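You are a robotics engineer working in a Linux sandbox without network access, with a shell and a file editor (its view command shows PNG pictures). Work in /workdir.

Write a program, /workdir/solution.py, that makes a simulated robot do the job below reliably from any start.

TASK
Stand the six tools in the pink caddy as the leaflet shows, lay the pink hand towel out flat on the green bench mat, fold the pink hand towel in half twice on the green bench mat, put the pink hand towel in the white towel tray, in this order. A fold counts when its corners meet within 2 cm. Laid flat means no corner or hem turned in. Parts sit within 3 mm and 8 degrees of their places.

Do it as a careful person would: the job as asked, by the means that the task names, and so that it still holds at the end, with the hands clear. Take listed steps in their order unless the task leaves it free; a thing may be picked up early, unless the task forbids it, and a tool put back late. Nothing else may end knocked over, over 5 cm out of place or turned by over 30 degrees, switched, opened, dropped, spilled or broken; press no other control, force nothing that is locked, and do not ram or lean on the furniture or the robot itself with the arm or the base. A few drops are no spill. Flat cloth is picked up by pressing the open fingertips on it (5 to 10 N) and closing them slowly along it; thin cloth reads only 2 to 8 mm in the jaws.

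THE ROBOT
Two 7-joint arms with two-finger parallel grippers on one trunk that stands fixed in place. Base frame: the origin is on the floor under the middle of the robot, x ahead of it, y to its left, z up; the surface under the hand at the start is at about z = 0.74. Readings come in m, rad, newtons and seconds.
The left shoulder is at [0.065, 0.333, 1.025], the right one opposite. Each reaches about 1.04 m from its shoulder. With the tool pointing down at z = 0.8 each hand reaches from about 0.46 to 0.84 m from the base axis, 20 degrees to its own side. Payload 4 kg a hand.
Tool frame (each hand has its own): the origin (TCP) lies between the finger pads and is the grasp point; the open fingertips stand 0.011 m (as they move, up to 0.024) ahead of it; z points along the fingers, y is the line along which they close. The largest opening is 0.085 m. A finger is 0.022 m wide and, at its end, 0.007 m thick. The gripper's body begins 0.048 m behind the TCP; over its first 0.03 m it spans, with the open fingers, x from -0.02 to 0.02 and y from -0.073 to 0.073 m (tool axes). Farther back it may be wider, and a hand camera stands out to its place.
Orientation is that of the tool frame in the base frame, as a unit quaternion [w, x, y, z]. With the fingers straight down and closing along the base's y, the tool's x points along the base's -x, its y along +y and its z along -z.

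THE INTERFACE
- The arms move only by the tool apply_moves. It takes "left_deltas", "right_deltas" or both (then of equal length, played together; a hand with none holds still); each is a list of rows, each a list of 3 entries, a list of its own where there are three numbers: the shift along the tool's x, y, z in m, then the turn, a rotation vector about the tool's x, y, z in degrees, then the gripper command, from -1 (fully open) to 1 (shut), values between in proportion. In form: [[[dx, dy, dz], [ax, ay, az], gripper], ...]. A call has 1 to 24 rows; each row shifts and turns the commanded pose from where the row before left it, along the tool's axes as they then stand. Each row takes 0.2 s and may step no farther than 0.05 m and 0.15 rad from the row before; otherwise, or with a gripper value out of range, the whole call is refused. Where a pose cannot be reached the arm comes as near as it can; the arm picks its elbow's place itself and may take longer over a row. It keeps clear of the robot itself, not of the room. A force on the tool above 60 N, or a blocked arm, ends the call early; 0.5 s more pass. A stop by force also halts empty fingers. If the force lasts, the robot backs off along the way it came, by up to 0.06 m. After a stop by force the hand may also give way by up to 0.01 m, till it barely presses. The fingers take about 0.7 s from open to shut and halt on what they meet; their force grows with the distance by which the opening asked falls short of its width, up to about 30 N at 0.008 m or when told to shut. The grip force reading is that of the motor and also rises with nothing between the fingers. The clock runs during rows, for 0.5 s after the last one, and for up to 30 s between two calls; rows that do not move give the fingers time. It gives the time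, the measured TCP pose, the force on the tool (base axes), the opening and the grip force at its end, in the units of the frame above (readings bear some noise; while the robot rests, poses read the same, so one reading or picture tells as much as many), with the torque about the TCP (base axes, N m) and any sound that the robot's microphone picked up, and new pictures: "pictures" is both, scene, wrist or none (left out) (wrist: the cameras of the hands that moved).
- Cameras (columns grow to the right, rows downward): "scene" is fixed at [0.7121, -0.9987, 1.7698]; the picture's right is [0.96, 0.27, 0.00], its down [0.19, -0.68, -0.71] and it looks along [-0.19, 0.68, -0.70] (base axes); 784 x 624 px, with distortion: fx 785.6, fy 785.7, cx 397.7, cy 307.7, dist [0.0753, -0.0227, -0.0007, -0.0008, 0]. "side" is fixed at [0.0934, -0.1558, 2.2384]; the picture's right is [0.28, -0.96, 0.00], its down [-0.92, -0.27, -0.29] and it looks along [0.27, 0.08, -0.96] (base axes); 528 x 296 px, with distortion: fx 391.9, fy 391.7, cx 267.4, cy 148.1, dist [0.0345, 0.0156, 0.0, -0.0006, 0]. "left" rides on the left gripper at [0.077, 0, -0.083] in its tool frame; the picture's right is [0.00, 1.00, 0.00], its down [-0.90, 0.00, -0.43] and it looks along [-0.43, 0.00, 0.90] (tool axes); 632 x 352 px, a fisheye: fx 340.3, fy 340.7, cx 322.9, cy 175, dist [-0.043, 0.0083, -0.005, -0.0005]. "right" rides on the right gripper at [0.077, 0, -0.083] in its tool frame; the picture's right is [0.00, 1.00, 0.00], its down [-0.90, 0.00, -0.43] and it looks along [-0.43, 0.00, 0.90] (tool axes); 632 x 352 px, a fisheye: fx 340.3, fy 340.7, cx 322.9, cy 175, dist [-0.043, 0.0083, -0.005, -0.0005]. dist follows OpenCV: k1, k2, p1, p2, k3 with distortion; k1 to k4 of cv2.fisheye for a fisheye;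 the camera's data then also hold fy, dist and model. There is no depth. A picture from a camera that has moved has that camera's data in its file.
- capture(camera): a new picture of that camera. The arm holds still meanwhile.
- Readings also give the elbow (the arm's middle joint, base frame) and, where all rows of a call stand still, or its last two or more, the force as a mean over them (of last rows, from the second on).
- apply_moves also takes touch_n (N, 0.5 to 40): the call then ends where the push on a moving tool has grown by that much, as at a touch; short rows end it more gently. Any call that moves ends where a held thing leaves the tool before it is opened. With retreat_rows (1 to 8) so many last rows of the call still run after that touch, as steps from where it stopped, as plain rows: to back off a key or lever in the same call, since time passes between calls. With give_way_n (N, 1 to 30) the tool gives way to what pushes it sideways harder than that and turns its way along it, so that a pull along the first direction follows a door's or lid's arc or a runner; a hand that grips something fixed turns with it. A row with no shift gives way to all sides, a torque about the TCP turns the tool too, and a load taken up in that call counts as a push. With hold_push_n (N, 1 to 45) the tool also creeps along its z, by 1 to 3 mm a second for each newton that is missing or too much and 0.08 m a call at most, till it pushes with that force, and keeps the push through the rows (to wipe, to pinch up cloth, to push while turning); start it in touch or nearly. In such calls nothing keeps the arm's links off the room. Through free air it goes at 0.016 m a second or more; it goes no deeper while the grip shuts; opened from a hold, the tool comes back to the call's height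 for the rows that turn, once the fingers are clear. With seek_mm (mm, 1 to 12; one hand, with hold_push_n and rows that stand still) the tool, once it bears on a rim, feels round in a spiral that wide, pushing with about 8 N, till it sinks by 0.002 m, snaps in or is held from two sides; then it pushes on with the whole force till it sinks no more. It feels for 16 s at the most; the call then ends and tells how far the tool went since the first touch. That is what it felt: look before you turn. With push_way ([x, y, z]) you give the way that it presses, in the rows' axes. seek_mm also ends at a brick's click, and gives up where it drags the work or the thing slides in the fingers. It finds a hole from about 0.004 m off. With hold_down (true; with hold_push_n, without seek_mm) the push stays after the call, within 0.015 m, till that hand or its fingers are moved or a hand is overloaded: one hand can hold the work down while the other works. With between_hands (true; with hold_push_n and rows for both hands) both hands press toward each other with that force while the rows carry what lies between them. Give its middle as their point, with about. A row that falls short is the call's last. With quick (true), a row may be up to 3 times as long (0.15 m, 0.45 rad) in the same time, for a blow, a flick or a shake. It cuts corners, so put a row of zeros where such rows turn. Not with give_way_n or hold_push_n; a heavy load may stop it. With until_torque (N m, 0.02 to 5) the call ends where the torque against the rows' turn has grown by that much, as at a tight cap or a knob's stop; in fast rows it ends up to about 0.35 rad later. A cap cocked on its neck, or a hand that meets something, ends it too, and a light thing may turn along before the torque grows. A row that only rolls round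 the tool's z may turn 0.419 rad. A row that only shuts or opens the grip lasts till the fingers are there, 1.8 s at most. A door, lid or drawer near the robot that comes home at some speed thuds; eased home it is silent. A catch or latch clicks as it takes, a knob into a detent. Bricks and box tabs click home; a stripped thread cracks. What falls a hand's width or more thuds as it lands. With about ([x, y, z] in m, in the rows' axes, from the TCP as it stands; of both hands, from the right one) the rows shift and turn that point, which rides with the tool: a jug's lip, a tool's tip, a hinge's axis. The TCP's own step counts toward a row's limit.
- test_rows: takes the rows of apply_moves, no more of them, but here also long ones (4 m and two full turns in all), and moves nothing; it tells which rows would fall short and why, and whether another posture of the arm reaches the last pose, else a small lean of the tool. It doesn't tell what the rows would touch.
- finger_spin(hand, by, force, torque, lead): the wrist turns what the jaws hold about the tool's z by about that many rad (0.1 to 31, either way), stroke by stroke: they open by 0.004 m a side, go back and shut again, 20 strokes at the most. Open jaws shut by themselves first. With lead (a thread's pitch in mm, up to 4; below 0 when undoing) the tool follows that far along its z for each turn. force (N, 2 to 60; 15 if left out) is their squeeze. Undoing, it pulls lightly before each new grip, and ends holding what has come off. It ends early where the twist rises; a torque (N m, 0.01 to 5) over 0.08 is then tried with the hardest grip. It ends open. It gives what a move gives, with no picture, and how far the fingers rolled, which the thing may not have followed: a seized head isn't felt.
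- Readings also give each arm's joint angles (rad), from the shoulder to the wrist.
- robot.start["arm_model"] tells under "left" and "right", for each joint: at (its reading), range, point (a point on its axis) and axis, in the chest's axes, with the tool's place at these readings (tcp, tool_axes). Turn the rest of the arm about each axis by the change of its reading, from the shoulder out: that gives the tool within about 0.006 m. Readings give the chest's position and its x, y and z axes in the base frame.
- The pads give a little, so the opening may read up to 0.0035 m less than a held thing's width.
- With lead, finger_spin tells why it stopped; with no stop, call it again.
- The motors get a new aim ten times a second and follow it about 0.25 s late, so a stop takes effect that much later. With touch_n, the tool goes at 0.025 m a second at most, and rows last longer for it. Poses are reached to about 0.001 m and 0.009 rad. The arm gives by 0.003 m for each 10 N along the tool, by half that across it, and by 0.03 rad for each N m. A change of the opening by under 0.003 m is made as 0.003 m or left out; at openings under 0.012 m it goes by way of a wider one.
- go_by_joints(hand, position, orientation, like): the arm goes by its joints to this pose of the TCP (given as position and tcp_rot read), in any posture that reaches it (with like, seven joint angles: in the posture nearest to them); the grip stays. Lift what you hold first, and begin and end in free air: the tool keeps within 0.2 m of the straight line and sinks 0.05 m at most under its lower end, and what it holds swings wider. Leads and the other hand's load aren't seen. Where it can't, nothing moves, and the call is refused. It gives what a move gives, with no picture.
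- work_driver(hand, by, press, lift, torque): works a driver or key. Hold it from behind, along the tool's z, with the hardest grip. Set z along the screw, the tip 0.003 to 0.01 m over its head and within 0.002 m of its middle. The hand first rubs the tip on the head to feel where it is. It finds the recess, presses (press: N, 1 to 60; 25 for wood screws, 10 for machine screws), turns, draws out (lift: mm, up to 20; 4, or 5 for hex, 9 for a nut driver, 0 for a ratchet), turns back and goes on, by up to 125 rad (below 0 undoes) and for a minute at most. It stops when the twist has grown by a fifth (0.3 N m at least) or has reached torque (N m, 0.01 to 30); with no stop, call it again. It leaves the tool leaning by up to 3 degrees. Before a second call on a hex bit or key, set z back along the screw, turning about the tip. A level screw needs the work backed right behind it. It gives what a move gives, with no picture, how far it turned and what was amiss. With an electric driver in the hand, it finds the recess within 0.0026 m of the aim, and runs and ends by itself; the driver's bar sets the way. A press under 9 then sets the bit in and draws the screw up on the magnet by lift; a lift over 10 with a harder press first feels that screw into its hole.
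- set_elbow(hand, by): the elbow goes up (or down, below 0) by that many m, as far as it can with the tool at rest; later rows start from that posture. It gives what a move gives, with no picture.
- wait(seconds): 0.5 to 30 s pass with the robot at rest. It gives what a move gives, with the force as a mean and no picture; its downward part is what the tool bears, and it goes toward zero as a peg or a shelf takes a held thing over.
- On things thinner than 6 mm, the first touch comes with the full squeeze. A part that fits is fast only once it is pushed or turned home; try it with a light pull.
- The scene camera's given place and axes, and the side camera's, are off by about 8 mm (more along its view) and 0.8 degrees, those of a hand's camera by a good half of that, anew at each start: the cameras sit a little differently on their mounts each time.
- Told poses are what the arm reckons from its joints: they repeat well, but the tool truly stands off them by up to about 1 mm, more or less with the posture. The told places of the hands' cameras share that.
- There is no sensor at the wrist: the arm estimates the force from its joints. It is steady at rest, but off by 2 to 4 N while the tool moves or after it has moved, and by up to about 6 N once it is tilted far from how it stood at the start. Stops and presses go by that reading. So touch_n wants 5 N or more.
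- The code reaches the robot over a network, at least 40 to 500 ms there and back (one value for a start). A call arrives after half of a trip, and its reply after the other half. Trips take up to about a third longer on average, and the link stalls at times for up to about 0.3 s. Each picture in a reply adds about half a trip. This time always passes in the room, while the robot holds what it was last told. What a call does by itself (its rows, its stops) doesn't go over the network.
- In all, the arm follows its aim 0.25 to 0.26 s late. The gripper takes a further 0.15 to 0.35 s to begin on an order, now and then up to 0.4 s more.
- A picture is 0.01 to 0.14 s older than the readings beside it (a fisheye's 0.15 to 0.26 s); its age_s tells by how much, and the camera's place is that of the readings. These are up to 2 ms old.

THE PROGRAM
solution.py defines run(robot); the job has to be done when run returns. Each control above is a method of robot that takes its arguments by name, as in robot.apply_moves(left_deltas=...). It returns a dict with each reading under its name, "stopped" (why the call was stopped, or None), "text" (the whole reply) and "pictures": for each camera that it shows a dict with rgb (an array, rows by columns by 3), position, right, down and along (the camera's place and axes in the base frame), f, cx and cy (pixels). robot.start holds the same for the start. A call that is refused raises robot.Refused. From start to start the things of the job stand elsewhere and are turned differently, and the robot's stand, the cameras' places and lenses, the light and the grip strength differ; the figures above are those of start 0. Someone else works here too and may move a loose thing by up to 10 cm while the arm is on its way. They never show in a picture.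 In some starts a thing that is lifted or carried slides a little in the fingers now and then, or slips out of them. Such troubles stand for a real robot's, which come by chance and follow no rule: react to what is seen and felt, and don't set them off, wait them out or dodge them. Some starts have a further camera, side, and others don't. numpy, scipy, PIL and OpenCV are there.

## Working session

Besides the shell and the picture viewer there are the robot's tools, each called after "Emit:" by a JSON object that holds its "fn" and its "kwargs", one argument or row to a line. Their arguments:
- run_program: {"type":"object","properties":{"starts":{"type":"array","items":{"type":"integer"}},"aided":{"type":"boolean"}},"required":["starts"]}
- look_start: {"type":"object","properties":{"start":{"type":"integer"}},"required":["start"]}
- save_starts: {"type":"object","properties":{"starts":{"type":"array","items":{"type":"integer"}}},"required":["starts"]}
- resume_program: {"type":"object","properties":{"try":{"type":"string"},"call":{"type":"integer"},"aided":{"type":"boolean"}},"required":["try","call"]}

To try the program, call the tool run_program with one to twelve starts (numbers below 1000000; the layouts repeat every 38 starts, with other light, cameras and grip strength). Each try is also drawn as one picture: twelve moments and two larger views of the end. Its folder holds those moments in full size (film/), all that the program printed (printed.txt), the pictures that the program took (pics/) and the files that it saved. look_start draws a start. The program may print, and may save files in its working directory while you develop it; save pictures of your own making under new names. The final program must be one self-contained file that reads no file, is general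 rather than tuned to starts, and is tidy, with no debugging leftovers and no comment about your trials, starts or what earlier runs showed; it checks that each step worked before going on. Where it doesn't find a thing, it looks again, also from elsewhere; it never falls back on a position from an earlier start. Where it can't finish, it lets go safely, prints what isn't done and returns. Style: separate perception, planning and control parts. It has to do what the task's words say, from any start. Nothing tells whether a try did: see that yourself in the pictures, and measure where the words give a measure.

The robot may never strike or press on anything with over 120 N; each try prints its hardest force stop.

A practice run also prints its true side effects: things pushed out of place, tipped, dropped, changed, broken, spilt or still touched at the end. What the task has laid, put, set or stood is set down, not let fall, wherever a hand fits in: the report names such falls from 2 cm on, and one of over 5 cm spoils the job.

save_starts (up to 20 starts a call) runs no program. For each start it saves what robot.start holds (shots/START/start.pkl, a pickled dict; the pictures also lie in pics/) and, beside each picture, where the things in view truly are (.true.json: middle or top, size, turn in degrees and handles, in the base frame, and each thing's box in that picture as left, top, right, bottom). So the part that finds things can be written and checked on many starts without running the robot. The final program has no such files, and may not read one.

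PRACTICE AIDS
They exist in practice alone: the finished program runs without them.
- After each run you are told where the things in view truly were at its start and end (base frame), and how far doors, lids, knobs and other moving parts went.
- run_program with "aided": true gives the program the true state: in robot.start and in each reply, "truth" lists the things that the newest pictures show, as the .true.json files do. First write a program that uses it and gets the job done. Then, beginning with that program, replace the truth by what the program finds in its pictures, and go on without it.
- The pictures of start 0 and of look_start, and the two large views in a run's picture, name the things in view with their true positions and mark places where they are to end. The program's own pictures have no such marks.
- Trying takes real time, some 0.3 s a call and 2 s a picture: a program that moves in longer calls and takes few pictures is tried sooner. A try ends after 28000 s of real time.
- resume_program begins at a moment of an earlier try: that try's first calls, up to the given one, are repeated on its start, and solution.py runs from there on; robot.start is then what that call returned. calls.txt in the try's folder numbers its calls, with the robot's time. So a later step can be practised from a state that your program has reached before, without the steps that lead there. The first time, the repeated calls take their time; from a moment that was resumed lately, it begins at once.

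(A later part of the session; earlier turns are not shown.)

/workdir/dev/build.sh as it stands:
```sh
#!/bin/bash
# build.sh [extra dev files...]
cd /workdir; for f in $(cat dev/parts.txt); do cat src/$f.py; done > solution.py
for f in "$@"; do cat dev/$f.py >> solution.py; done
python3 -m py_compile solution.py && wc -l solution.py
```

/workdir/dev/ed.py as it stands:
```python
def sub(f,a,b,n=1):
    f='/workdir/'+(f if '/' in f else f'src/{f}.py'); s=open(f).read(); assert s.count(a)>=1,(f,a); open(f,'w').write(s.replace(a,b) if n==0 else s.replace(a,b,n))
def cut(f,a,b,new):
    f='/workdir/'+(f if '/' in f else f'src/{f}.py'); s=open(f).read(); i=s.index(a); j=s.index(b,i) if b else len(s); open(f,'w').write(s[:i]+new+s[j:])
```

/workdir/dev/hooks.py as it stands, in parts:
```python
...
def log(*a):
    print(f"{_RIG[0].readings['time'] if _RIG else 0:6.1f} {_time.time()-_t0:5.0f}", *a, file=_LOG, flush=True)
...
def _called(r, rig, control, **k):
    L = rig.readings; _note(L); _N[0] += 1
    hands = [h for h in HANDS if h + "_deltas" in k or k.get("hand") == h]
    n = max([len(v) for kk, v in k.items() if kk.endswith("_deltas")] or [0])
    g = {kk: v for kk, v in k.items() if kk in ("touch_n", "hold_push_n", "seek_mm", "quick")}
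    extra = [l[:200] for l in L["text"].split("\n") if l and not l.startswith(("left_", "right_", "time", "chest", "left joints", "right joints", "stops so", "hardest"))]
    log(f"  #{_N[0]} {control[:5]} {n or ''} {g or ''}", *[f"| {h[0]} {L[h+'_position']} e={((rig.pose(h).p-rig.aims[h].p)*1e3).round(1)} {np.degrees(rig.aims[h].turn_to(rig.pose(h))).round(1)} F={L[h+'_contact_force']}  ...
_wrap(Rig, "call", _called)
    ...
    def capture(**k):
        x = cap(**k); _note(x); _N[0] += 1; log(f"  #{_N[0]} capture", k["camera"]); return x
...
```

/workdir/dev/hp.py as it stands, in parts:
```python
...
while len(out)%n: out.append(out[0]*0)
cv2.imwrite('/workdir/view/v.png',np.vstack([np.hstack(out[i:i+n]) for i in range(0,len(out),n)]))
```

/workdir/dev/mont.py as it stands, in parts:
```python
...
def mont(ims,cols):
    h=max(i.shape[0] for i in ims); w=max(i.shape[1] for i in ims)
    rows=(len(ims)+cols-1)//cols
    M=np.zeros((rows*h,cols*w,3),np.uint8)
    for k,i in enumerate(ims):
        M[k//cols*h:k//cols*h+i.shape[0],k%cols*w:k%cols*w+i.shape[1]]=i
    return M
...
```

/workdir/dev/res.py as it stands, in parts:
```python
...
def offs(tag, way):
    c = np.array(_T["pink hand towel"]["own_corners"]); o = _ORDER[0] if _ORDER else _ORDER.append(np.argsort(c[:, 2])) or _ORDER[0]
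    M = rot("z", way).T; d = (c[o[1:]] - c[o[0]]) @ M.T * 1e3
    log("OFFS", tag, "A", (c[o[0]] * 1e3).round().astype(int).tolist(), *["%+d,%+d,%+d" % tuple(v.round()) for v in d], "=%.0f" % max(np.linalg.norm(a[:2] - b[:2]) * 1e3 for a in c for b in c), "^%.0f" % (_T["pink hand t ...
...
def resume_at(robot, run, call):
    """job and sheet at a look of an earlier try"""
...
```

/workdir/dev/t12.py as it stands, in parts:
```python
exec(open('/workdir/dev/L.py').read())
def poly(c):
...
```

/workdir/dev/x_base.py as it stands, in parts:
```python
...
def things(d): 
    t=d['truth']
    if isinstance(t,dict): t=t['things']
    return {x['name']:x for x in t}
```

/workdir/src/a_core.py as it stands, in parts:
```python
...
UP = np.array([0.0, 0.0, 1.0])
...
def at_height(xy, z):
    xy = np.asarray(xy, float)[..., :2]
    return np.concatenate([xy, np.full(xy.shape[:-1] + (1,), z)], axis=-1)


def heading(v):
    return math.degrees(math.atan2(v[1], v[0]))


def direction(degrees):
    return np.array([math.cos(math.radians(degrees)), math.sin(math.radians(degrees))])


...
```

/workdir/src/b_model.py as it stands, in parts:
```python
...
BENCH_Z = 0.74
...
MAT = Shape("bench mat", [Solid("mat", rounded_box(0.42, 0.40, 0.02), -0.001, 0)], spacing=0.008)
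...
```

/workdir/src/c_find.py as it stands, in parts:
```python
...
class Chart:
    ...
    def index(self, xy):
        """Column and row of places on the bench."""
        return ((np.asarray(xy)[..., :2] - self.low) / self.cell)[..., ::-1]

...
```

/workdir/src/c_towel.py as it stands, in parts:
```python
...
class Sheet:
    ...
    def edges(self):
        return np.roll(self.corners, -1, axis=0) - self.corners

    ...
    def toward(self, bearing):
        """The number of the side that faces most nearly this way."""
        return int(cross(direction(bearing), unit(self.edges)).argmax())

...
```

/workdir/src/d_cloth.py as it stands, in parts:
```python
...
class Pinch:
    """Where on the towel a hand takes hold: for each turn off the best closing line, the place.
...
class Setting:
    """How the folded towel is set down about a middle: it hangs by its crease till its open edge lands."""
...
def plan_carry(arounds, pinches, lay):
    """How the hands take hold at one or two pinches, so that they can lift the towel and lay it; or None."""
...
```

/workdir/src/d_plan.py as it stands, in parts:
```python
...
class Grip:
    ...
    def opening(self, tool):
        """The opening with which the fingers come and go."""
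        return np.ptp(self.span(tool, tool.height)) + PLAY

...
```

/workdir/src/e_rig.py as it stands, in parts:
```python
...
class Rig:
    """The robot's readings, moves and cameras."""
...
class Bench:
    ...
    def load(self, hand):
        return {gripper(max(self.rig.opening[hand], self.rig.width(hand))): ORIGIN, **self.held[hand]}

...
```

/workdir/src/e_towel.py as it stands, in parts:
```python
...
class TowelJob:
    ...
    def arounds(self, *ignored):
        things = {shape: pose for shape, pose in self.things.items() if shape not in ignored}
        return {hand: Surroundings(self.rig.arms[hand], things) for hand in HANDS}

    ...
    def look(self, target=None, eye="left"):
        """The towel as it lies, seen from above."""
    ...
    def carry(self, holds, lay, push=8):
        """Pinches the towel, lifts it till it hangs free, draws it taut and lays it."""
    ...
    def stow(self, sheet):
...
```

View /workdir/runs/054_start62/film.png

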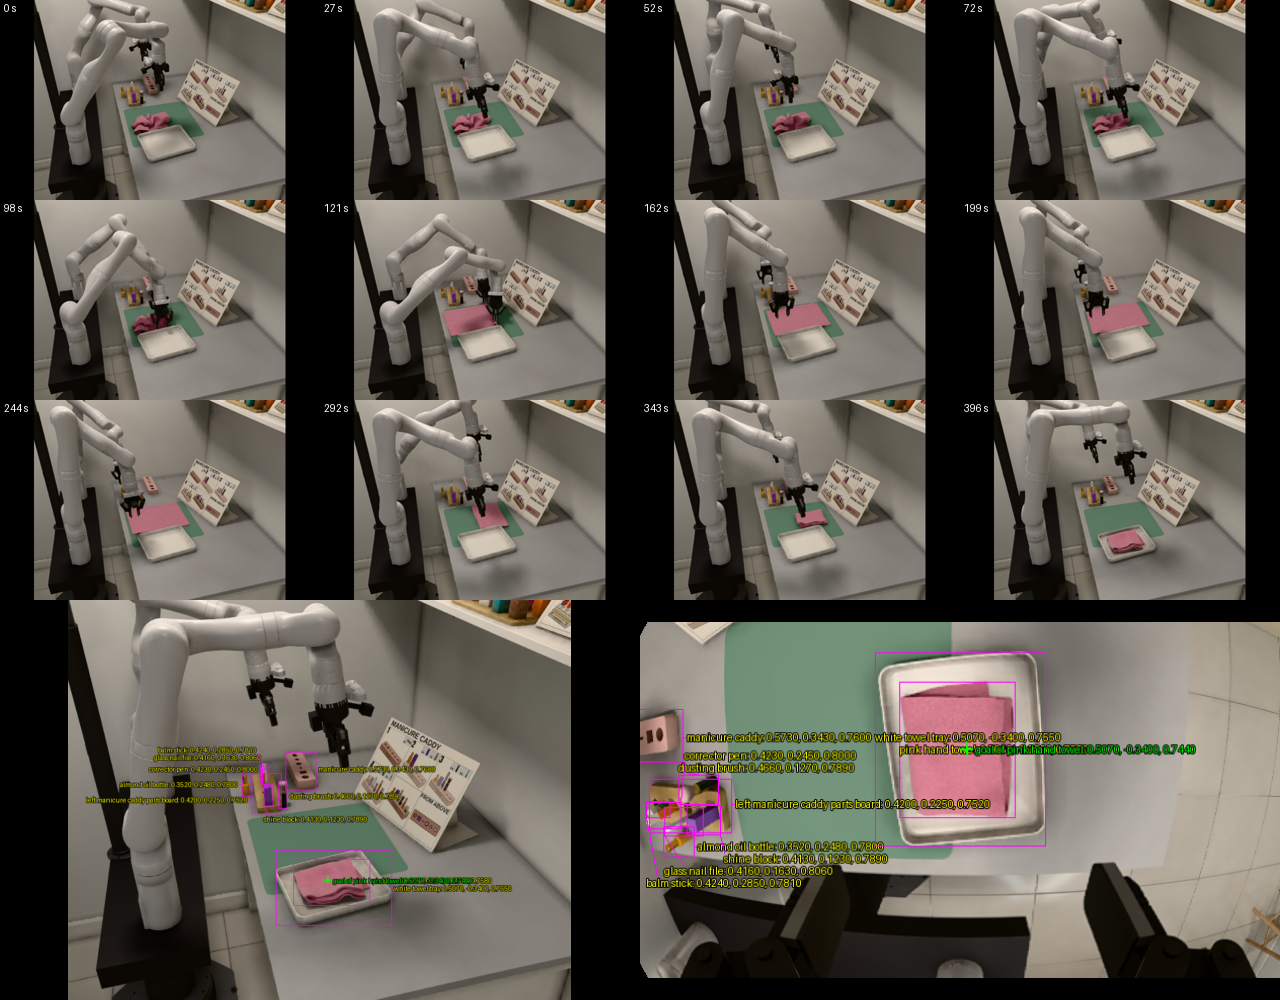

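```bash
cd /workdir; cat > dev/x11.py <<'EOF'
_g0 = Rig.glide; _TR = [None]
def _gt(rig, paths, *a, **k):
    n = len(next(iter(paths.values())))
    if _TR[0] is None or rig.opening[next(iter(paths))] > 0.001 and n > 1: return _g0(rig, paths, *a, **k)
    ok = True
    for i in range(n):
        ok = _g0(rig, {h: p[i:i + 1] for h, p in paths.items()}, *a, **k) and ok
        offs("t", _TR[0])
        if n > 1: rig.robot.capture(camera="scene")
    return ok
Rig.glide = _gt
def run(robot):
    r, call = {4: (53, 107), 44: (53, 109), 12: (53, 117), 54: (53, 107), 57: (53, 107), 61: (53, 109), 62: (53, 109), 64: (53, 107), 65: (53, 109), 7: (50, 118), 9: (50, 116), 11: (50, 114)}[_START]
    job, sheet = resume_at(robot, r, call)
    _TR[0] = job.ways[1]; offs("0", _TR[0])
    job.stow(sheet)
EOF
dev/build.sh hooks res x11
```

```text
2605 solution.py
```

Emit:
{"fn": "resume_program", "kwargs": {
  "try": "053_start62",
  "call": 109,
  "aided": true
}}

```text
start 62: the program ran to its end; ended at 405 s after 34 calls; force stops 0; side effects: none; picture: runs/055_start62/film.png
truly, at the start (base frame, m): manicure caddy middle [0.573, 0.343, 0.76], turned 90.0 degrees; almond oil bottle middle [0.352, 0.248, 0.78], turned 87.0 degrees; shine block middle [0.413, 0.123, 0.789], turned -94.0 degrees; glass nail file middle [0.416, 0.163, 0.806], turned -94.0 degrees; dusting brush middle [0.466, 0.127, 0.789], turned -142.0 degrees; corrector pen middle [0.423, 0.245, 0.8], turned -94.0 degrees; balm stick middle [0.424, 0.285, 0.781], turned -94.0 degrees; pink hand towel middle [0.46, -0.14, 0.759], its own corners [[0.454, -0.104, 0.743], [0.386, -0.21, 0.743], [0.575, -0.218, 0.759], [0.589, -0.026, 0.744]], 40% lying open; green bench mat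 top [0.538, -0.12, 0.74], turned -90.0 degrees; towel tray top [0.507, -0.337, 0.744], turned -84.0 degrees; left manicure caddy parts board middle [0.42, 0.225, 0.752], turned -94.0 degrees; white towel tray middle [0.507, -0.337, 0.755], turned -84.0 degrees; manicure caddy leaflet middle [0.875, -0.037, 0.873], turned -74.0 degrees
truly, at the end (base frame, m): manicure caddy middle [0.573, 0.343, 0.76], turned 90.0 degrees; almond oil bottle middle [0.352, 0.248, 0.78], turned 87.0 degrees; shine block middle [0.413, 0.123, 0.789], turned -94.0 degrees; glass nail file middle [0.416, 0.163, 0.806], turned -94.0 degrees; dusting brush middle [0.466, 0.127, 0.789], turned -142.0 degrees; corrector pen middle [0.423, 0.245, 0.8], turned -94.0 degrees; balm stick middle [0.424, 0.285, 0.781], turned -94.0 degrees; pink hand towel middle [0.507, -0.334, 0.757], its own corners [[0.585, -0.404, 0.757], [0.592, -0.395, 0.747], [0.611, -0.363, 0.747], [0.582, -0.394, 0.765]], 28% lying open; green bench mat top [0.538, -0.12, 0.74], turned -90.0 degrees; towel tray top [0.507, -0.34, 0.744], turned -84.0 degrees; left manicure caddy parts board middle [0.42, 0.225, 0.752], turned -94.0 degrees; white towel tray middle [0.507, -0.34, 0.755], turned -84.0 degrees
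```

```bash
cd /workdir; grep "OFFS\|apply" runs/055_start62/log.txt | cut -c1-110; ls runs/055_start62/pics; cat dev/mont.py
```

```text
 348.1     1 OFFS 0 A [692, -177, 743] +11,-4,+3 +19,-16,+11 +12,-17,+17 =25 ^34
 352.1     5   #1 apply 1  | r [0.455, -0.4499, 1.0401] e=[0. 0. 0.] [0. 0. 0.] F=[0.3, 0.8, -0.1] w=0.0608 gf
 352.1     5 OFFS t A [692, -177, 743] +11,-4,+3 +19,-16,+11 +12,-17,+17 =25 ^34
 362.4    13   #4 apply 5  | r [0.6054, -0.0659, 0.8234] e=[ 0.3 -0.4 -0.6] [ 0.1 -0.1 -0. ] F=[0.6, 1.1, -1.4
 363.9    15   #5 apply 3  | r [0.6053, -0.0656, 0.7778] e=[ 0.2 -0.1 -0.2] [ 0.2 -0.1 -0. ] F=[1.2, -0.4, -0.
 363.9    15 OFFS t A [692, -177, 743] +11,-4,+3 +19,-16,+11 +12,-17,+17 =25 ^34
 365.8    18   #6 apply 5 {'touch_n': 10} | r [0.6057, -0.0653, 0.7647] e=[0.6 0.2 2.7] [ 0.1  0.  -0. ] F=[-0
 365.8    18 OFFS t A [693, -177, 743] +11,-5,+3 +19,-17,+11 +12,-18,+17 =25 ^32
 367.7    23   #7 apply 5 {'hold_push_n': 8} | r [0.6056, -0.0647, 0.764] e=[0.5 0.8 2. ] [0.2 0.1 0. ] F=[-1.
 367.7    23 OFFS t A [693, -177, 743] +11,-5,+3 +19,-17,+11 +12,-18,+17 =25 ^32
 370.8    35   #8 apply 5 {'hold_push_n': 8} | r [0.6078, -0.0653, 0.7714] e=[0. 0. 0.] [0. 0. 0.] F=[0.7, -1.
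 370.8    35 OFFS t A [696, -161, 743] +11,-5,+3 +19,-16,+11 +12,-21,+17 =25 ^41
 372.6    41   #9 apply 5  | r [0.6065, -0.0652, 0.7742] e=[0. 0. 0.] [0. 0. 0.] F=[2.1, 0.1, 3.1] w=0.0192 gf
 372.6    41 OFFS t A [696, -160, 743] +11,-5,+3 +19,-16,+11 +12,-21,+17 =25 ^44
 375.1    47   #10 apply 8  | r [0.604, -0.0653, 0.9268] e=[-1.1  0.2 -2.2] [-0.1 -0.2 -0.4] F=[0.7, 0.6, -3.3
 375.1    47 OFFS t A [655, -13, 777] +34,-20,+0 +58,+14,+18 +75,+17,+36 =77 ^192
 379.8    62   #12 apply 16  | r [0.5174, -0.4179, 0.9275] e=[-0.3 -0.3 -1.5] [-0.1 -0.1  0. ] F=[1.1, -0.2, -
 379.8    62 OFFS t A [560, -350, 780] +43,-10,-3 +58,+12,+11 +79,+23,+28 =82 ^193
 381.4    67   #14 apply 1  | r [0.5176, -0.4178, 0.9276] e=[-0.1 -0.2 -1.4] [-0.1 -0.1 -0.1] F=[1.1, -0.2, -1
 381.4    67 OFFS t A [567, -357, 779] +38,-15,-2 +58,+12,+13 +76,+17,+30 =78 ^193
 383.3    74   #16 apply 2  | r [0.517, -0.4126, 0.8868] e=[-0.1  0.  -2.2] [-0.1 -0.2 -0.1] F=[0.6, 0.0, -0.5
 383.3    74 OFFS t A [569, -352, 747] +44,-14,+0 +64,+10,+9 +78,+15,+22 =79 ^153
 385.1    80   #18 apply 2  | r [0.5147, -0.3895, 0.8624] e=[-0.   0.2 -1.6] [-0.2 -0.1 -0.1] F=[0.7, -1.2, -1
 385.1    80 OFFS t A [592, -353, 747] +40,-23,+0 +67,+4,+0 +71,-2,+6 =71 ^128
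 387.0    86   #20 apply 2  | r [0.5103, -0.3564, 0.8322] e=[-0.9 -0.5 -1.8] [-0.2 -0.1 -0.1] F=[-0.1, -1.4, -
 387.0    86 OFFS t A [603, -363, 747] +32,-28,+0 +66,-7,+0 +67,-14,+6 =69 ^98
 389.0    93   #22 apply 2  | r [0.5072, -0.3236, 0.8076] e=[-0.5 -0.5 -1.4] [-0.2 -0.1  0. ] F=[0.6, -1.7, -3
 389.0    93 OFFS t A [610, -369, 747] +26,-34,+0 +50,-21,+9 +47,-28,+17 =55 ^73
 390.8   100   #24 apply 2  | r [0.5043, -0.3026, 0.7903] e=[-1.2 -0.4 -1.7] [-0.2 -0.2 -0.1] F=[0.6, -1.4, -1
 390.8   100 OFFS t A [611, -362, 747] +33,-19,+0 +42,-27,+11 +38,-34,+19 =51 ^56
 393.3   108   #26 apply 4  | r [0.5045, -0.3027, 0.7907] e=[-1.  -0.5 -1.3] [-0.1 -0.1 -0.1] F=[0.5, -1.2, -2
 393.3   108 OFFS t A [612, -363, 747] +32,-20,+0 +42,-28,+9 +38,-35,+17 =52 ^53
 394.5   111   #27 apply 2  | r [0.5036, -0.2877, 0.7941] e=[-0.4 -0.4 -1.9] [-0.2 -0.1 -0.1] F=[0.8, -1.5, -2
 394.5   111 OFFS t A [611, -363, 747] +32,-19,+0 +41,-26,+10 +32,-30,+18 =49 ^50
 396.0   115   #28 apply 3  | r [0.5018, -0.2757, 0.8142] e=[-0.9 -0.3 -1.8] [-0.2 -0.1 -0.1] F=[1.1, -1.0, -4
 396.0   115 OFFS t A [611, -363, 747] +32,-19,+0 +41,-26,+10 +31,-29,+18 =49 ^42
 397.7   116   #29 apply 4  | r [0.5022, -0.2754, 0.8744] e=[-0.5 -0.  -1.6] [-0.1 -0.1 -0.1] F=[1.8, -0.9, -3
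 397.7   116 OFFS t A [611, -363, 747] +32,-19,+0 +41,-26,+10 +31,-29,+18 =49 ^42
 398.8   117   #30 apply 1  | l [0.4551, 0.2101, 1.0398] e=[ 0.1  0.1 -0.2] [-0.  -0.   0.1] F=[-0.6, -1.9, 0.
 398.8   117 OFFS t A [611, -363, 747] +32,-19,+0 +41,-26,+10 +31,-29,+18 =49 ^42
 400.1   118   #31 apply 2  | r [0.502, -0.2758, 0.9218] e=[-0.3 -0.4 -1.7] [0. 0. 0.] F=[0.0, -1.8, -2.5] w=0
 402.1   119   #32 apply 1  | r [0.5024, -0.2759, 0.9222] e=[ 0.1 -0.5 -1.3] [ 0.1 -0.3 -0. ] F=[0.0, -0.9, -1
 402.1   119 OFFS t A [611, -363, 747] +32,-19,+0 +41,-26,+10 +31,-29,+18 =49 ^42
142_left.json
142_left.png
154_scene.json
154_scene.png
156_scene.json
156_scene.png
158_scene.json
158_scene.png
160_scene.json
160_scene.png
162_scene.json
162_scene.png
164_scene.json
164_scene.png
166_scene.json
166_scene.png
168_scene.json
168_scene.png
177_right.json
177_right.png
import pickle,cv2,numpy as np,sys
def load(s): return pickle.load(open(f'/workdir/shots/{s}/start.pkl','rb'))
def mont(ims,cols):
    h=max(i.shape[0] for i in ims); w=max(i.shape[1] for i in ims)
    rows=(len(ims)+cols-1)//cols
    M=np.zeros((rows*h,cols*w,3),np.uint8)
    for k,i in enumerate(ims):
        M[k//cols*h:k//cols*h+i.shape[0],k%cols*w:k%cols*w+i.shape[1]]=i
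    return M
if __name__=='__main__':
    for g in range(0,28,6):
        ims=[]
        for s in range(g,min(g+6,28)):
            d=load(s); im=d['pictures']['scene']['rgb'][...,::-1].copy()
            cv2.putText(im,str(s),(10,30),0,1,(0,255,255),2); ims.append(cv2.resize(im,None,fx=.8,fy=.8,interpolation=cv2.INTER_AREA))
        cv2.imwrite(f'/workdir/view/scenes{g}.png',mont(ims,3))
```

```bash
cd /workdir; cat > dev/sq.py <<'EOF'
# sq.py run_dir x y z half [camera]: crops round a base point in all pictures of a camera
import sys,glob,json,cv2,numpy as np
sys.path.insert(0,'/workdir/dev'); from mont import mont
d=sys.argv[1]; P=np.array(list(map(float,sys.argv[2:5]))); h=int(sys.argv[5]); cam=sys.argv[6] if len(sys.argv)>6 else 'scene'
ims=[]
for f in sorted(glob.glob(f'/workdir/runs/{d}/pics/*_{cam}.png')):
    j=json.load(open(f[:-3]+'json')); im=cv2.imread(f)
    j=j.get('camera',j)
    q=P-np.array(j['position']); z=q@np.array(j['along']); u=int(j['cx']+j.get('f',j.get('fx'))*(q@np.array(j['right']))/z); v=int(j['cy']+j.get('f',j.get('fx'))*(q@np.array(j['down']))/z)
    im=cv2.copyMakeBorder(im,h,h,h,h,0)[v:v+2*h,u:u+2*h]; im=cv2.resize(im,(320,320),interpolation=cv2.INTER_CUBIC)
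    cv2.putText(im,f.split('/')[-1][:3],(5,20),0,.6,(0,255,255),1); ims.append(im)
cv2.imwrite('/workdir/view/v.png',mont(ims,4))
EOF
cat runs/055_start62/pics/154_scene.json | head -c 600; python3 dev/sq.py 055_start62 0.54 -0.3 0.83 130
```

```text
{"position": [0.1861, -1.4564, 1.7222], "right": [0.9645, -0.2642, 0.0], "down": [-0.1371, -0.5006, -0.8548], "along": [0.2258, 0.8244, -0.519], "f": 833.2, "cx": 397.7, "cy": 307.7, "fy": 833.2, "dist": [0.0753, -0.0227, -0.0007, -0.0008, 0], "model": "radial", "age_s": 0.09}
```

View /workdir/view/v.png

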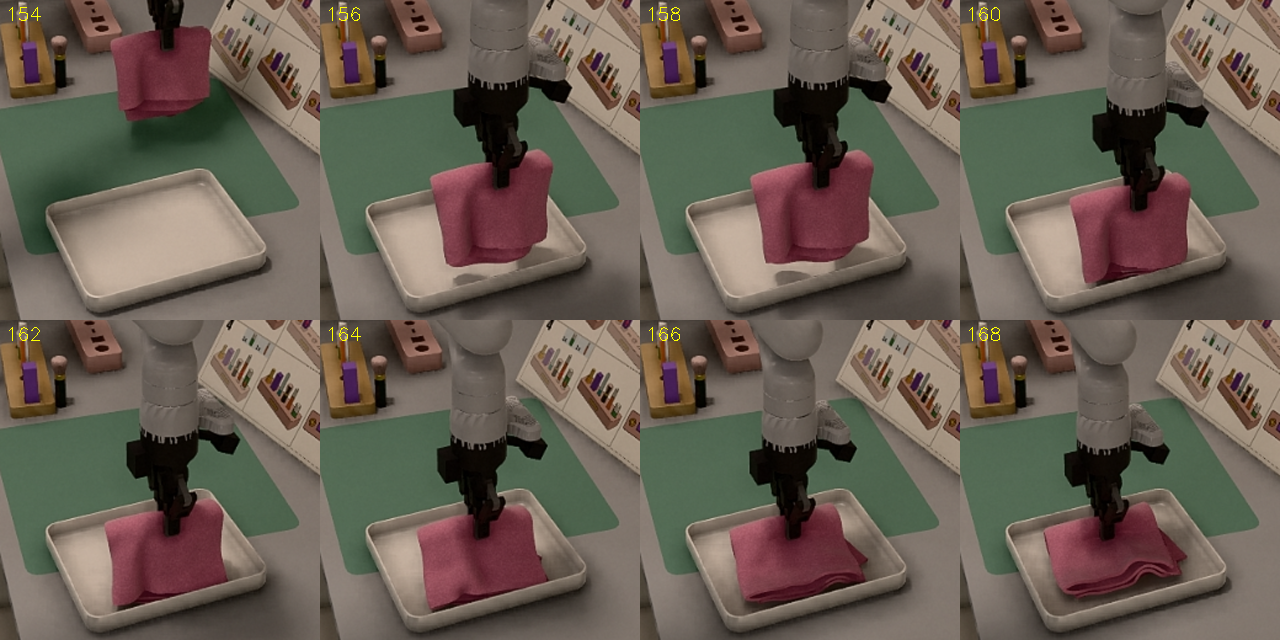

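```bash
cd /workdir; cat > dev/x12.py <<'EOF'
@dataclass
class Setting2:
    middle: np.ndarray
    way: float
    size: float
    taken: float
    side_off: float = 0.0
    drag: float = 0.015
    low: float = 0.028
    rel: tuple = ((0.015, 0.004), (0.012, 0.02), 0.035)
    span, wipes = 0.0, False
    def curve(self, side, span):
        free = self.size - self.taken
        share = np.array([0, 0.04, 0.24, 0.53, 0.82, 1.0])
        ahead = -self.size / 2 - self.drag + share * (free + 0.012 + self.drag)
        height = np.r_[free + 0.065, self.low + (free + 0.025 - self.low) * np.array([1, 0.74, 0.43, 0.18, 0])]
        return np.c_[self.middle + self.side_off * direction(self.way + 90) + np.outer(ahead, direction(self.way)), BENCH_Z + height]
    lifting = Setting.lifting
    def leaving(self, R, opening):
        ahead = at_height(direction(self.way), 0.0)
        return *(a * ahead + u * UP for a, u in self.rel[:2]), self.rel[2]
def trial(job, sheet, edge, inset, opening, lean, off, **k):
    """edge: open, hem or crease; off: toward the corners from the edge's middle"""
    hem, opn = job.ways
    way, cw = {"open": (opn, hem), "hem": (hem, opn), "crease": (opn + 180, hem)}[edge]
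    kk = sheet.toward(way); outward = heading(sheet.edges[kk]) - 90
    sgn = np.sign(direction(outward + 90) @ direction(cw))
    p = sheet.corners[kk] + sheet.edges[kk] / 2 - inset * direction(outward) + sgn * off * direction(outward + 90)
    pinch = Pinch(outward, {0: p}, 0, 4, opening, lean)
    size = 0.178 if edge == "hem" else 0.14
    middle = job.things[MAT].p[:2] + [0.0, 0.03]
    plan = plan_carry(job.arounds(), [pinch], Setting2(middle, outward, size, inset + opening / 2 - 0.012, sgn * off, **k))
    log("VERDICT", edge, inset, opening, lean, off, k, bool(plan))
    if plan: job.carry(*plan)
    offs("after", job.ways[1])
    return job.look()
_g0 = Rig.glide
def _gt(rig, paths, *a, **k):
    n = len(next(iter(paths.values())))
    r = _g0(rig, paths, *a, **k)
    if n in (2, 6) and rig.opening[next(iter(paths))] < 0.001:
        offs("hang" if n == 2 else "laid", _WAY[0]); rig.robot.capture(camera="scene")
    return r
Rig.glide = _gt; _WAY = [0]
def run(robot):
    r, call = {4: (53, 107), 44: (53, 109), 12: (53, 117), 54: (53, 107), 57: (53, 107), 61: (53, 109), 62: (53, 109), 64: (53, 107), 65: (53, 109), 7: (50, 118), 9: (50, 116), 11: (50, 114)}[_START]
    job, sheet = resume_at(robot, r, call)
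    _WAY[0] = job.ways[1]; offs("0", _WAY[0])
    for a, k in TRIALS:
        sheet = trial(job, sheet, *a, **k)
TRIALS = [(("open", 0.04, 0.06, 0, 0.025), {}), (("hem", 0.04, 0.06, 0, 0.015), {}), (("open", 0.022, 0.06, -11, 0.025), {})]
EOF
dev/build.sh hooks res x12; cat > dev/of.sh <<'EOF'
#!/bin/bash
# of.sh run_dir: offsets and grips
grep "OFFS\|VERDICT\|SETBACK\|hold_push\|tool passed\|left the" /workdir/runs/$1/log.txt | sed -E "s/.*hold_push.* w=([0-9.]+).*/  w \1/; s/^ *[0-9.]+ +[0-9]+ //" | grep -v "w 0.0[3-9]" | cut -c1-150
EOF
chmod +x dev/of.sh
```

```text
2640 solution.py
```

Emit:
{"fn": "resume_program", "kwargs": {
  "try": "053_start62",
  "call": 109,
  "aided": true
}}

```text
start 62: the program ran to its end; ended at 516 s after 63 calls; force stops 0; side effects: none; picture: runs/056_start62/film.png
truly, at the start (base frame, m): manicure caddy middle [0.573, 0.343, 0.76], turned 90.0 degrees; almond oil bottle middle [0.352, 0.248, 0.78], turned 87.0 degrees; shine block middle [0.413, 0.123, 0.789], turned -94.0 degrees; glass nail file middle [0.416, 0.163, 0.806], turned -94.0 degrees; dusting brush middle [0.466, 0.127, 0.789], turned -142.0 degrees; corrector pen middle [0.423, 0.245, 0.8], turned -94.0 degrees; balm stick middle [0.424, 0.285, 0.781], turned -94.0 degrees; pink hand towel middle [0.46, -0.14, 0.759], its own corners [[0.454, -0.104, 0.743], [0.386, -0.21, 0.743], [0.575, -0.218, 0.759], [0.589, -0.026, 0.744]], 40% lying open; green bench mat top [0.538, -0.12, 0.74], turned -90.0 degrees; towel tray top [0.507, -0.337, 0.744], turned -84.0 degrees; left manicure caddy parts board middle [0.42, 0.225, 0.752], turned -94.0 degrees; white towel tray middle [0.507, -0.337, 0.755], turned -84.0 degrees; manicure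 caddy leaflet middle [0.875, -0.037, 0.873], turned -74.0 degrees
truly, at the end (base frame, m): manicure caddy middle [0.573, 0.343, 0.76], turned 90.0 degrees; almond oil bottle middle [0.352, 0.248, 0.78], turned 87.0 degrees; shine block middle [0.413, 0.123, 0.789], turned -94.0 degrees; glass nail file middle [0.416, 0.163, 0.806], turned -94.0 degrees; dusting brush middle [0.466, 0.127, 0.789], turned -142.0 degrees; corrector pen middle [0.423, 0.245, 0.8], turned -94.0 degrees; balm stick middle [0.424, 0.285, 0.781], turned -94.0 degrees; pink hand towel middle [0.539, -0.104, 0.752], its own corners [[0.579, -0.205, 0.75], [0.582, -0.206, 0.743], [0.604, -0.178, 0.743], [0.593, -0.193, 0.756]], 28% lying open; green bench mat top [0.538, -0.12, 0.74], turned -90.0 degrees; towel tray top [0.507, -0.34, 0.744], turned -84.0 degrees; white towel tray middle [0.507, -0.34, 0.755], turned -84.0 degrees
```

```bash
cd /workdir; dev/of.sh 056_start62; python3 dev/sq.py 056_start62 0.54 -0.09 0.81 130
```

```text
OFFS 0 A [692, -177, 743] +11,-4,+3 +19,-16,+11 +12,-17,+17 =25 ^34
VERDICT open 0.04 0.06 0 0.025 {} True
  w 0.0216
OFFS hang A [625, -29, 888] +4,-5,-3 +3,-17,+4 +0,-17,+21 =17 ^183
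OFFS laid A [618, -138, 772] +3,-5,-3 +1,-16,+4 -1,-17,+22 =17 ^68
OFFS after A [617, -166, 743] +20,-15,+0 +18,-22,+6 +13,-22,+14 =28 ^32
VERDICT hem 0.04 0.06 0 0.015 {} True
  w 0.0188
OFFS hang A [431, -123, 893] +22,+9,+25 +17,+8,+41 +11,+5,+54 =24 ^217
OFFS laid A [565, -151, 742] +22,+18,+19 +18,+18,+34 +11,+14,+47 =28 ^60
OFFS after A [585, -156, 743] +24,+27,+2 +24,+26,+14 +12,+36,+18 =38 ^39
VERDICT open 0.022 0.06 -11 0.025 {} True
  w 0.0164
OFFS hang A [621, -56, 904] -1,-19,+13 -20,-9,+44 -20,+1,+42 =28 ^208
OFFS laid A [599, -173, 763] +5,-27,+22 -15,-17,+55 -13,-9,+52 =27 ^78
OFFS after A [604, -178, 743] +28,-22,+0 +27,-25,+7 +15,-11,+13 =37 ^35
```

View /workdir/view/v.png

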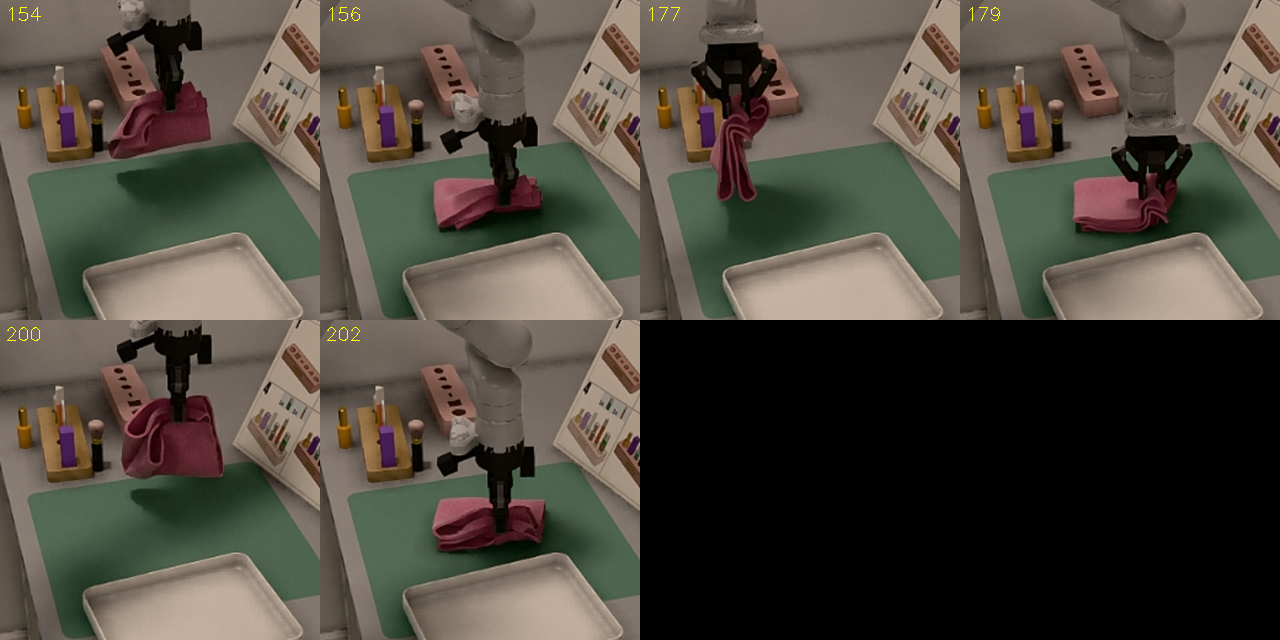

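```bash
cd /workdir; python3 - <<'EOF'
import sys; sys.path.insert(0,'dev')
from ed import sub
f='dev/x12.py'
s=open(f).read()
s=s.replace('''        return np.c_[self.middle + self.side_off''','''        if self.path: ahead, height = np.array(self.path)
        return np.c_[self.middle + self.side_off''').replace("    span, wipes = 0.0, False\n","    path: tuple = None\n    span, wipes = 0.0, False\n")
s=s[:s.index("TRIALS = [")]+'''P0 = ((-0.078, -0.073, -0.05, -0.016, 0.017, 0.038), (0.165, 0.125, 0.1, 0.07, 0.045, 0.028))
P1 = ((-0.095, -0.085, -0.03, 0.0, 0.022, 0.038), (0.165, 0.12, 0.105, 0.075, 0.048, 0.028))
TRIALS = [(("crease", 0.022, 0.06, -11, 0.045), dict(path=P0)), (("crease", 0.022, 0.06, -11, 0.045), dict(path=P1)), (("crease", 0.022, 0.06, -11, 0.025), dict(path=P1)), (("crease", 0.022, 0.06, -11, 0.06), dict(path=P1))]
'''
s=s.replace('lean, off, k, bool(plan))','lean, off, str(k)[:40], bool(plan))')
open(f,'w').write(s)
EOF
dev/build.sh hooks res x12
```

```text
2644 solution.py
```

Emit:
{"fn": "resume_program", "kwargs": {
  "try": "053_start62",
  "call": 109,
  "aided": true
}}

```text
start 62: the program ran to its end; ended at 542 s after 84 calls; force stops 0; side effects: none; picture: runs/057_start62/film.png
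truly, at the start (base frame, m): manicure caddy middle [0.573, 0.343, 0.76], turned 90.0 degrees; almond oil bottle middle [0.352, 0.248, 0.78], turned 87.0 degrees; shine block middle [0.413, 0.123, 0.789], turned -94.0 degrees; glass nail file middle [0.416, 0.163, 0.806], turned -94.0 degrees; dusting brush middle [0.466, 0.127, 0.789], turned -142.0 degrees; corrector pen middle [0.423, 0.245, 0.8], turned -94.0 degrees; balm stick middle [0.424, 0.285, 0.781], turned -94.0 degrees; pink hand towel middle [0.46, -0.14, 0.759], its own corners [[0.454, -0.104, 0.743], [0.386, -0.21, 0.743], [0.575, -0.218, 0.759], [0.589, -0.026, 0.744]], 40% lying open; green bench mat top [0.538, -0.12, 0.74], turned -90.0 degrees; towel tray top [0.507, -0.337, 0.744], turned -84.0 degrees; left manicure caddy parts board middle [0.42, 0.225, 0.752], turned -94.0 degrees; white towel tray middle [0.507, -0.337, 0.755], turned -84.0 degrees; manicure caddy leaflet middle [0.875, -0.037, 0.873], turned -74.0 degrees
truly, at the end (base frame, m): manicure caddy middle [0.573, 0.343, 0.76], turned 90.0 degrees; almond oil bottle middle [0.352, 0.248, 0.78], turned 87.0 degrees; shine block middle [0.413, 0.123, 0.789], turned -94.0 degrees; glass nail file middle [0.416, 0.163, 0.806], turned -94.0 degrees; dusting brush middle [0.466, 0.127, 0.789], turned -142.0 degrees; corrector pen middle [0.423, 0.245, 0.8], turned -94.0 degrees; balm stick middle [0.424, 0.285, 0.781], turned -94.0 degrees; pink hand towel middle [0.587, -0.095, 0.767], its own corners [[0.674, -0.067, 0.752], [0.669, -0.073, 0.745], [0.659, -0.043, 0.743], [0.638, -0.059, 0.764]], 20% lying open; green bench mat top [0.538, -0.12, 0.74], turned -90.0 degrees; towel tray top [0.507, -0.34, 0.744], turned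 -84.0 degrees; white towel tray middle [0.507, -0.34, 0.755], turned -84.0 degrees
```

```bash
cd /workdir; dev/of.sh 057_start62; python3 dev/sq.py 057_start62 0.54 -0.09 0.81 130
```

```text
OFFS 0 A [692, -177, 743] +11,-4,+3 +19,-16,+11 +12,-17,+17 =25 ^34
VERDICT crease 0.022 0.06 -11 0.045 {'path': ((-0.078, -0.073, -0.05, -0.016 True
  w 0.022
OFFS hang A [623, -146, 786] +3,+4,+15 +14,-1,+15 +22,-5,+31 =23 ^189
OFFS laid A [629, -139, 743] -7,+5,+3 +0,+10,+11 -8,+4,+17 =10 ^53
OFFS after A [640, -106, 743] -7,+4,+3 -1,+11,+11 -11,+5,+17 =12 ^49
VERDICT crease 0.022 0.06 -11 0.045 {'path': ((-0.095, -0.085, -0.03, 0.0, 0 True
  w 0.0149
OFFS hang A [641, -125, 792] +1,+5,+10 +10,+11,+9 +24,+17,+28 =29 ^197
OFFS laid A [634, -97, 743] -5,+1,+5 -1,+8,+10 -13,-1,+17 =15 ^67
OFFS after A [633, -87, 743] -4,+1,+5 -1,+9,+9 -12,+0,+16 =14 ^60
VERDICT crease 0.022 0.06 -11 0.025 {'path': ((-0.095, -0.085, -0.03, 0.0, 0 True
  w 0.0144
OFFS hang A [619, -129, 791] +4,+1,+9 +5,+16,+14 +16,+24,+37 =29 ^209
OFFS laid A [603, -88, 743] +0,-2,+6 -3,+6,+11 -9,-5,+17 =13 ^80
OFFS after A [604, -86, 743] +1,-2,+6 -7,+5,+11 -16,-10,+16 =19 ^66
VERDICT crease 0.022 0.06 -11 0.06 {'path': ((-0.095, -0.085, -0.03, 0.0, 0 True
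  w 0.0027
OFFS hang A [714, -90, 812] +10,-27,-17 +7,-20,-8 +29,-17,+32 =34 ^188
OFFS laid A [659, -43, 743] +30,+9,+4 +26,+13,+10 +15,-24,+22 =39 ^70
OFFS after A [659, -43, 743] +30,+10,+2 +24,+15,+9 +16,-21,+21 =37 ^76
```

View /workdir/view/v.png

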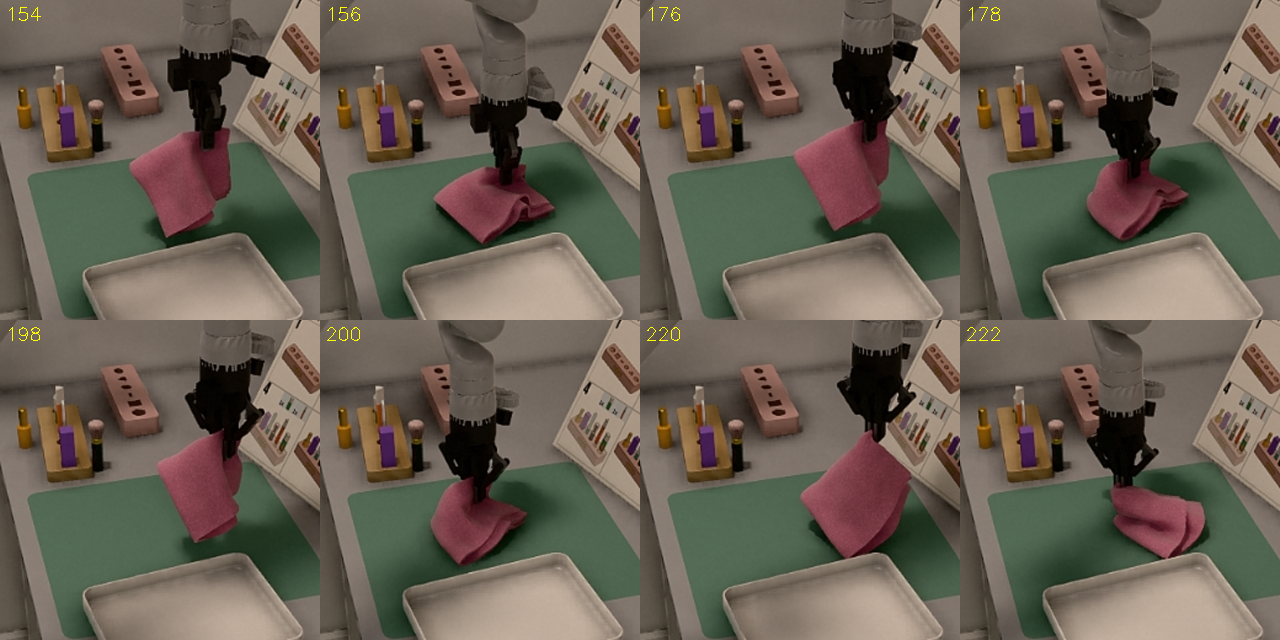

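```bash
cd /workdir; python3 - <<'EOF'
f='dev/x12.py'
s=open(f).read()
s=s.replace('''self.middle + self.side_off * direction(self.way + 90) + np.outer''','''self.middle + np.outer(self.side_off - np.sign(self.side_off) * self.lat * np.array([1, 1, 0.5, 0.2, 0.05, 0]), direction(self.way + 90)) + np.outer''').replace("    path: tuple = None\n","    path: tuple = None\n    lat: float = 0.0\n")
s=s[:s.index("TRIALS = [")]+'''TRIALS = [(("crease", 0.022, 0.06, -11, off), dict(lat=lat, path=P0)) for off, lat in ((0.035, 0.08), (0.02, 0.05), (0.045, 0.1), (0.03, 0.06))]
'''
s=s.replace("P0 = ((-0.078, -0.073, -0.05, -0.016, 0.017, 0.038), (0.165, 0.125, 0.1, 0.07, 0.045, 0.028))","P0 = ((-0.078, -0.075, -0.045, -0.012, 0.018, 0.038), (0.175, 0.135, 0.105, 0.072, 0.045, 0.028))")
open(f,'w').write(s)
EOF
dev/build.sh hooks res x12
```

```text
2645 solution.py
```

Emit:
{"fn": "resume_program", "kwargs": {
  "try": "053_start62",
  "call": 109,
  "aided": true
}}

```text
start 62: the program ran to its end; ended at 539 s after 84 calls; force stops 0; side effects: none; picture: runs/058_start62/film.png
truly, at the start (base frame, m): manicure caddy middle [0.573, 0.343, 0.76], turned 90.0 degrees; almond oil bottle middle [0.352, 0.248, 0.78], turned 87.0 degrees; shine block middle [0.413, 0.123, 0.789], turned -94.0 degrees; glass nail file middle [0.416, 0.163, 0.806], turned -94.0 degrees; dusting brush middle [0.466, 0.127, 0.789], turned -142.0 degrees; corrector pen middle [0.423, 0.245, 0.8], turned -94.0 degrees; balm stick middle [0.424, 0.285, 0.781], turned -94.0 degrees; pink hand towel middle [0.46, -0.14, 0.759], its own corners [[0.454, -0.104, 0.743], [0.386, -0.21, 0.743], [0.575, -0.218, 0.759], [0.589, -0.026, 0.744]], 40% lying open; green bench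 mat top [0.538, -0.12, 0.74], turned -90.0 degrees; towel tray top [0.507, -0.337, 0.744], turned -84.0 degrees; left manicure caddy parts board middle [0.42, 0.225, 0.752], turned -94.0 degrees; white towel tray middle [0.507, -0.337, 0.755], turned -84.0 degrees; manicure caddy leaflet middle [0.875, -0.037, 0.873], turned -74.0 degrees
truly, at the end (base frame, m): manicure caddy middle [0.573, 0.343, 0.76], turned 90.0 degrees; almond oil bottle middle [0.352, 0.248, 0.78], turned 87.0 degrees; shine block middle [0.413, 0.123, 0.789], turned -94.0 degrees; glass nail file middle [0.416, 0.163, 0.806], turned -94.0 degrees; dusting brush middle [0.466, 0.127, 0.789], turned -142.0 degrees; corrector pen middle [0.423, 0.245, 0.8], turned -94.0 degrees; balm stick middle [0.424, 0.285, 0.781], turned -94.0 degrees; pink hand towel middle [0.539, -0.077, 0.755], its own corners [[0.637, -0.131, 0.743], [0.616, -0.123, 0.747], [0.625, -0.114, 0.743], [0.629, -0.121, 0.759]], 26% lying open; green bench mat top [0.538, -0.12, 0.74], turned -90.0 degrees; towel tray top [0.507, -0.34, 0.744], turned -84.0 degrees; white towel tray middle [0.507, -0.34, 0.755], turned -84.0 degrees
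```

```bash
cd /workdir; dev/of.sh 058_start62; grep SHEET runs/058_start62/log.txt | cut -c60-; python3 dev/sq.py 058_start62 0.54 -0.09 0.81 130
```

```text
OFFS 0 A [692, -177, 743] +11,-4,+3 +19,-16,+11 +12,-17,+17 =25 ^34
VERDICT crease 0.022 0.06 -11 0.035 {'lat': 0.08, 'path': ((-0.078, -0.075,  True
  w 0.0216
OFFS hang A [550, -143, 801] +4,+1,+18 +16,-8,+16 +25,-17,+27 =30 ^202
OFFS laid A [607, -140, 743] +6,+3,+5 +3,+10,+12 +1,+6,+18 =10 ^55
OFFS after A [613, -129, 743] +6,+3,+5 +2,+11,+12 -4,+9,+18 =12 ^38
VERDICT crease 0.022 0.06 -11 0.02 {'lat': 0.05, 'path': ((-0.078, -0.075,  True
  w 0.0159
OFFS hang A [568, -135, 793] +13,-1,+5 +37,+12,+12 +44,+0,+30 =44 ^205
OFFS laid A [619, -125, 743] +7,-2,+5 +19,+5,+7 +12,-7,+17 =20 ^60
OFFS after A [620, -125, 743] +7,-2,+5 +20,+5,+7 +11,-5,+17 =21 ^43
VERDICT crease 0.022 0.06 -11 0.045 {'lat': 0.1, 'path': ((-0.078, -0.075, - True
  w 0.0149
OFFS hang A [528, -149, 810] +10,-2,-2 +15,+4,-1 +29,-6,+18 =30 ^209
OFFS laid A [616, -126, 743] +8,-4,+2 +12,+13,+2 -1,+8,+16 =18 ^62
OFFS after A [617, -129, 743] +8,-4,+2 +12,+13,+2 -1,+8,+16 =18 ^39
VERDICT crease 0.022 0.06 -11 0.03 {'lat': 0.06, 'path': ((-0.078, -0.075,  True
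  w 0.0152
OFFS hang A [570, -143, 809] +11,-8,-4 +12,+6,+1 +28,+0,+19 =28 ^210
OFFS laid A [624, -112, 743] +9,-10,+4 +17,+11,+0 +6,+3,+17 =22 ^67
OFFS after A [625, -114, 743] +9,-9,+4 +17,+12,+0 +7,+4,+16 =22 ^45
609, 8]] sides [136. 178. 140. 169.] dent 4.4 blunt [2. 7. 3. 5.] area 0.241
614, -1]] sides [132. 176. 142. 167.] dent 5.5 blunt [4. 2. 4. 1.] area 0.236
607, -3]] sides [144. 178. 141. 171.] dent 5.1 blunt [5. 6. 5. 1.] area 0.250
605, 3]] sides [145. 176. 136. 169.] dent 5.5 blunt [4. 8. 4. 2.] area 0.245
```

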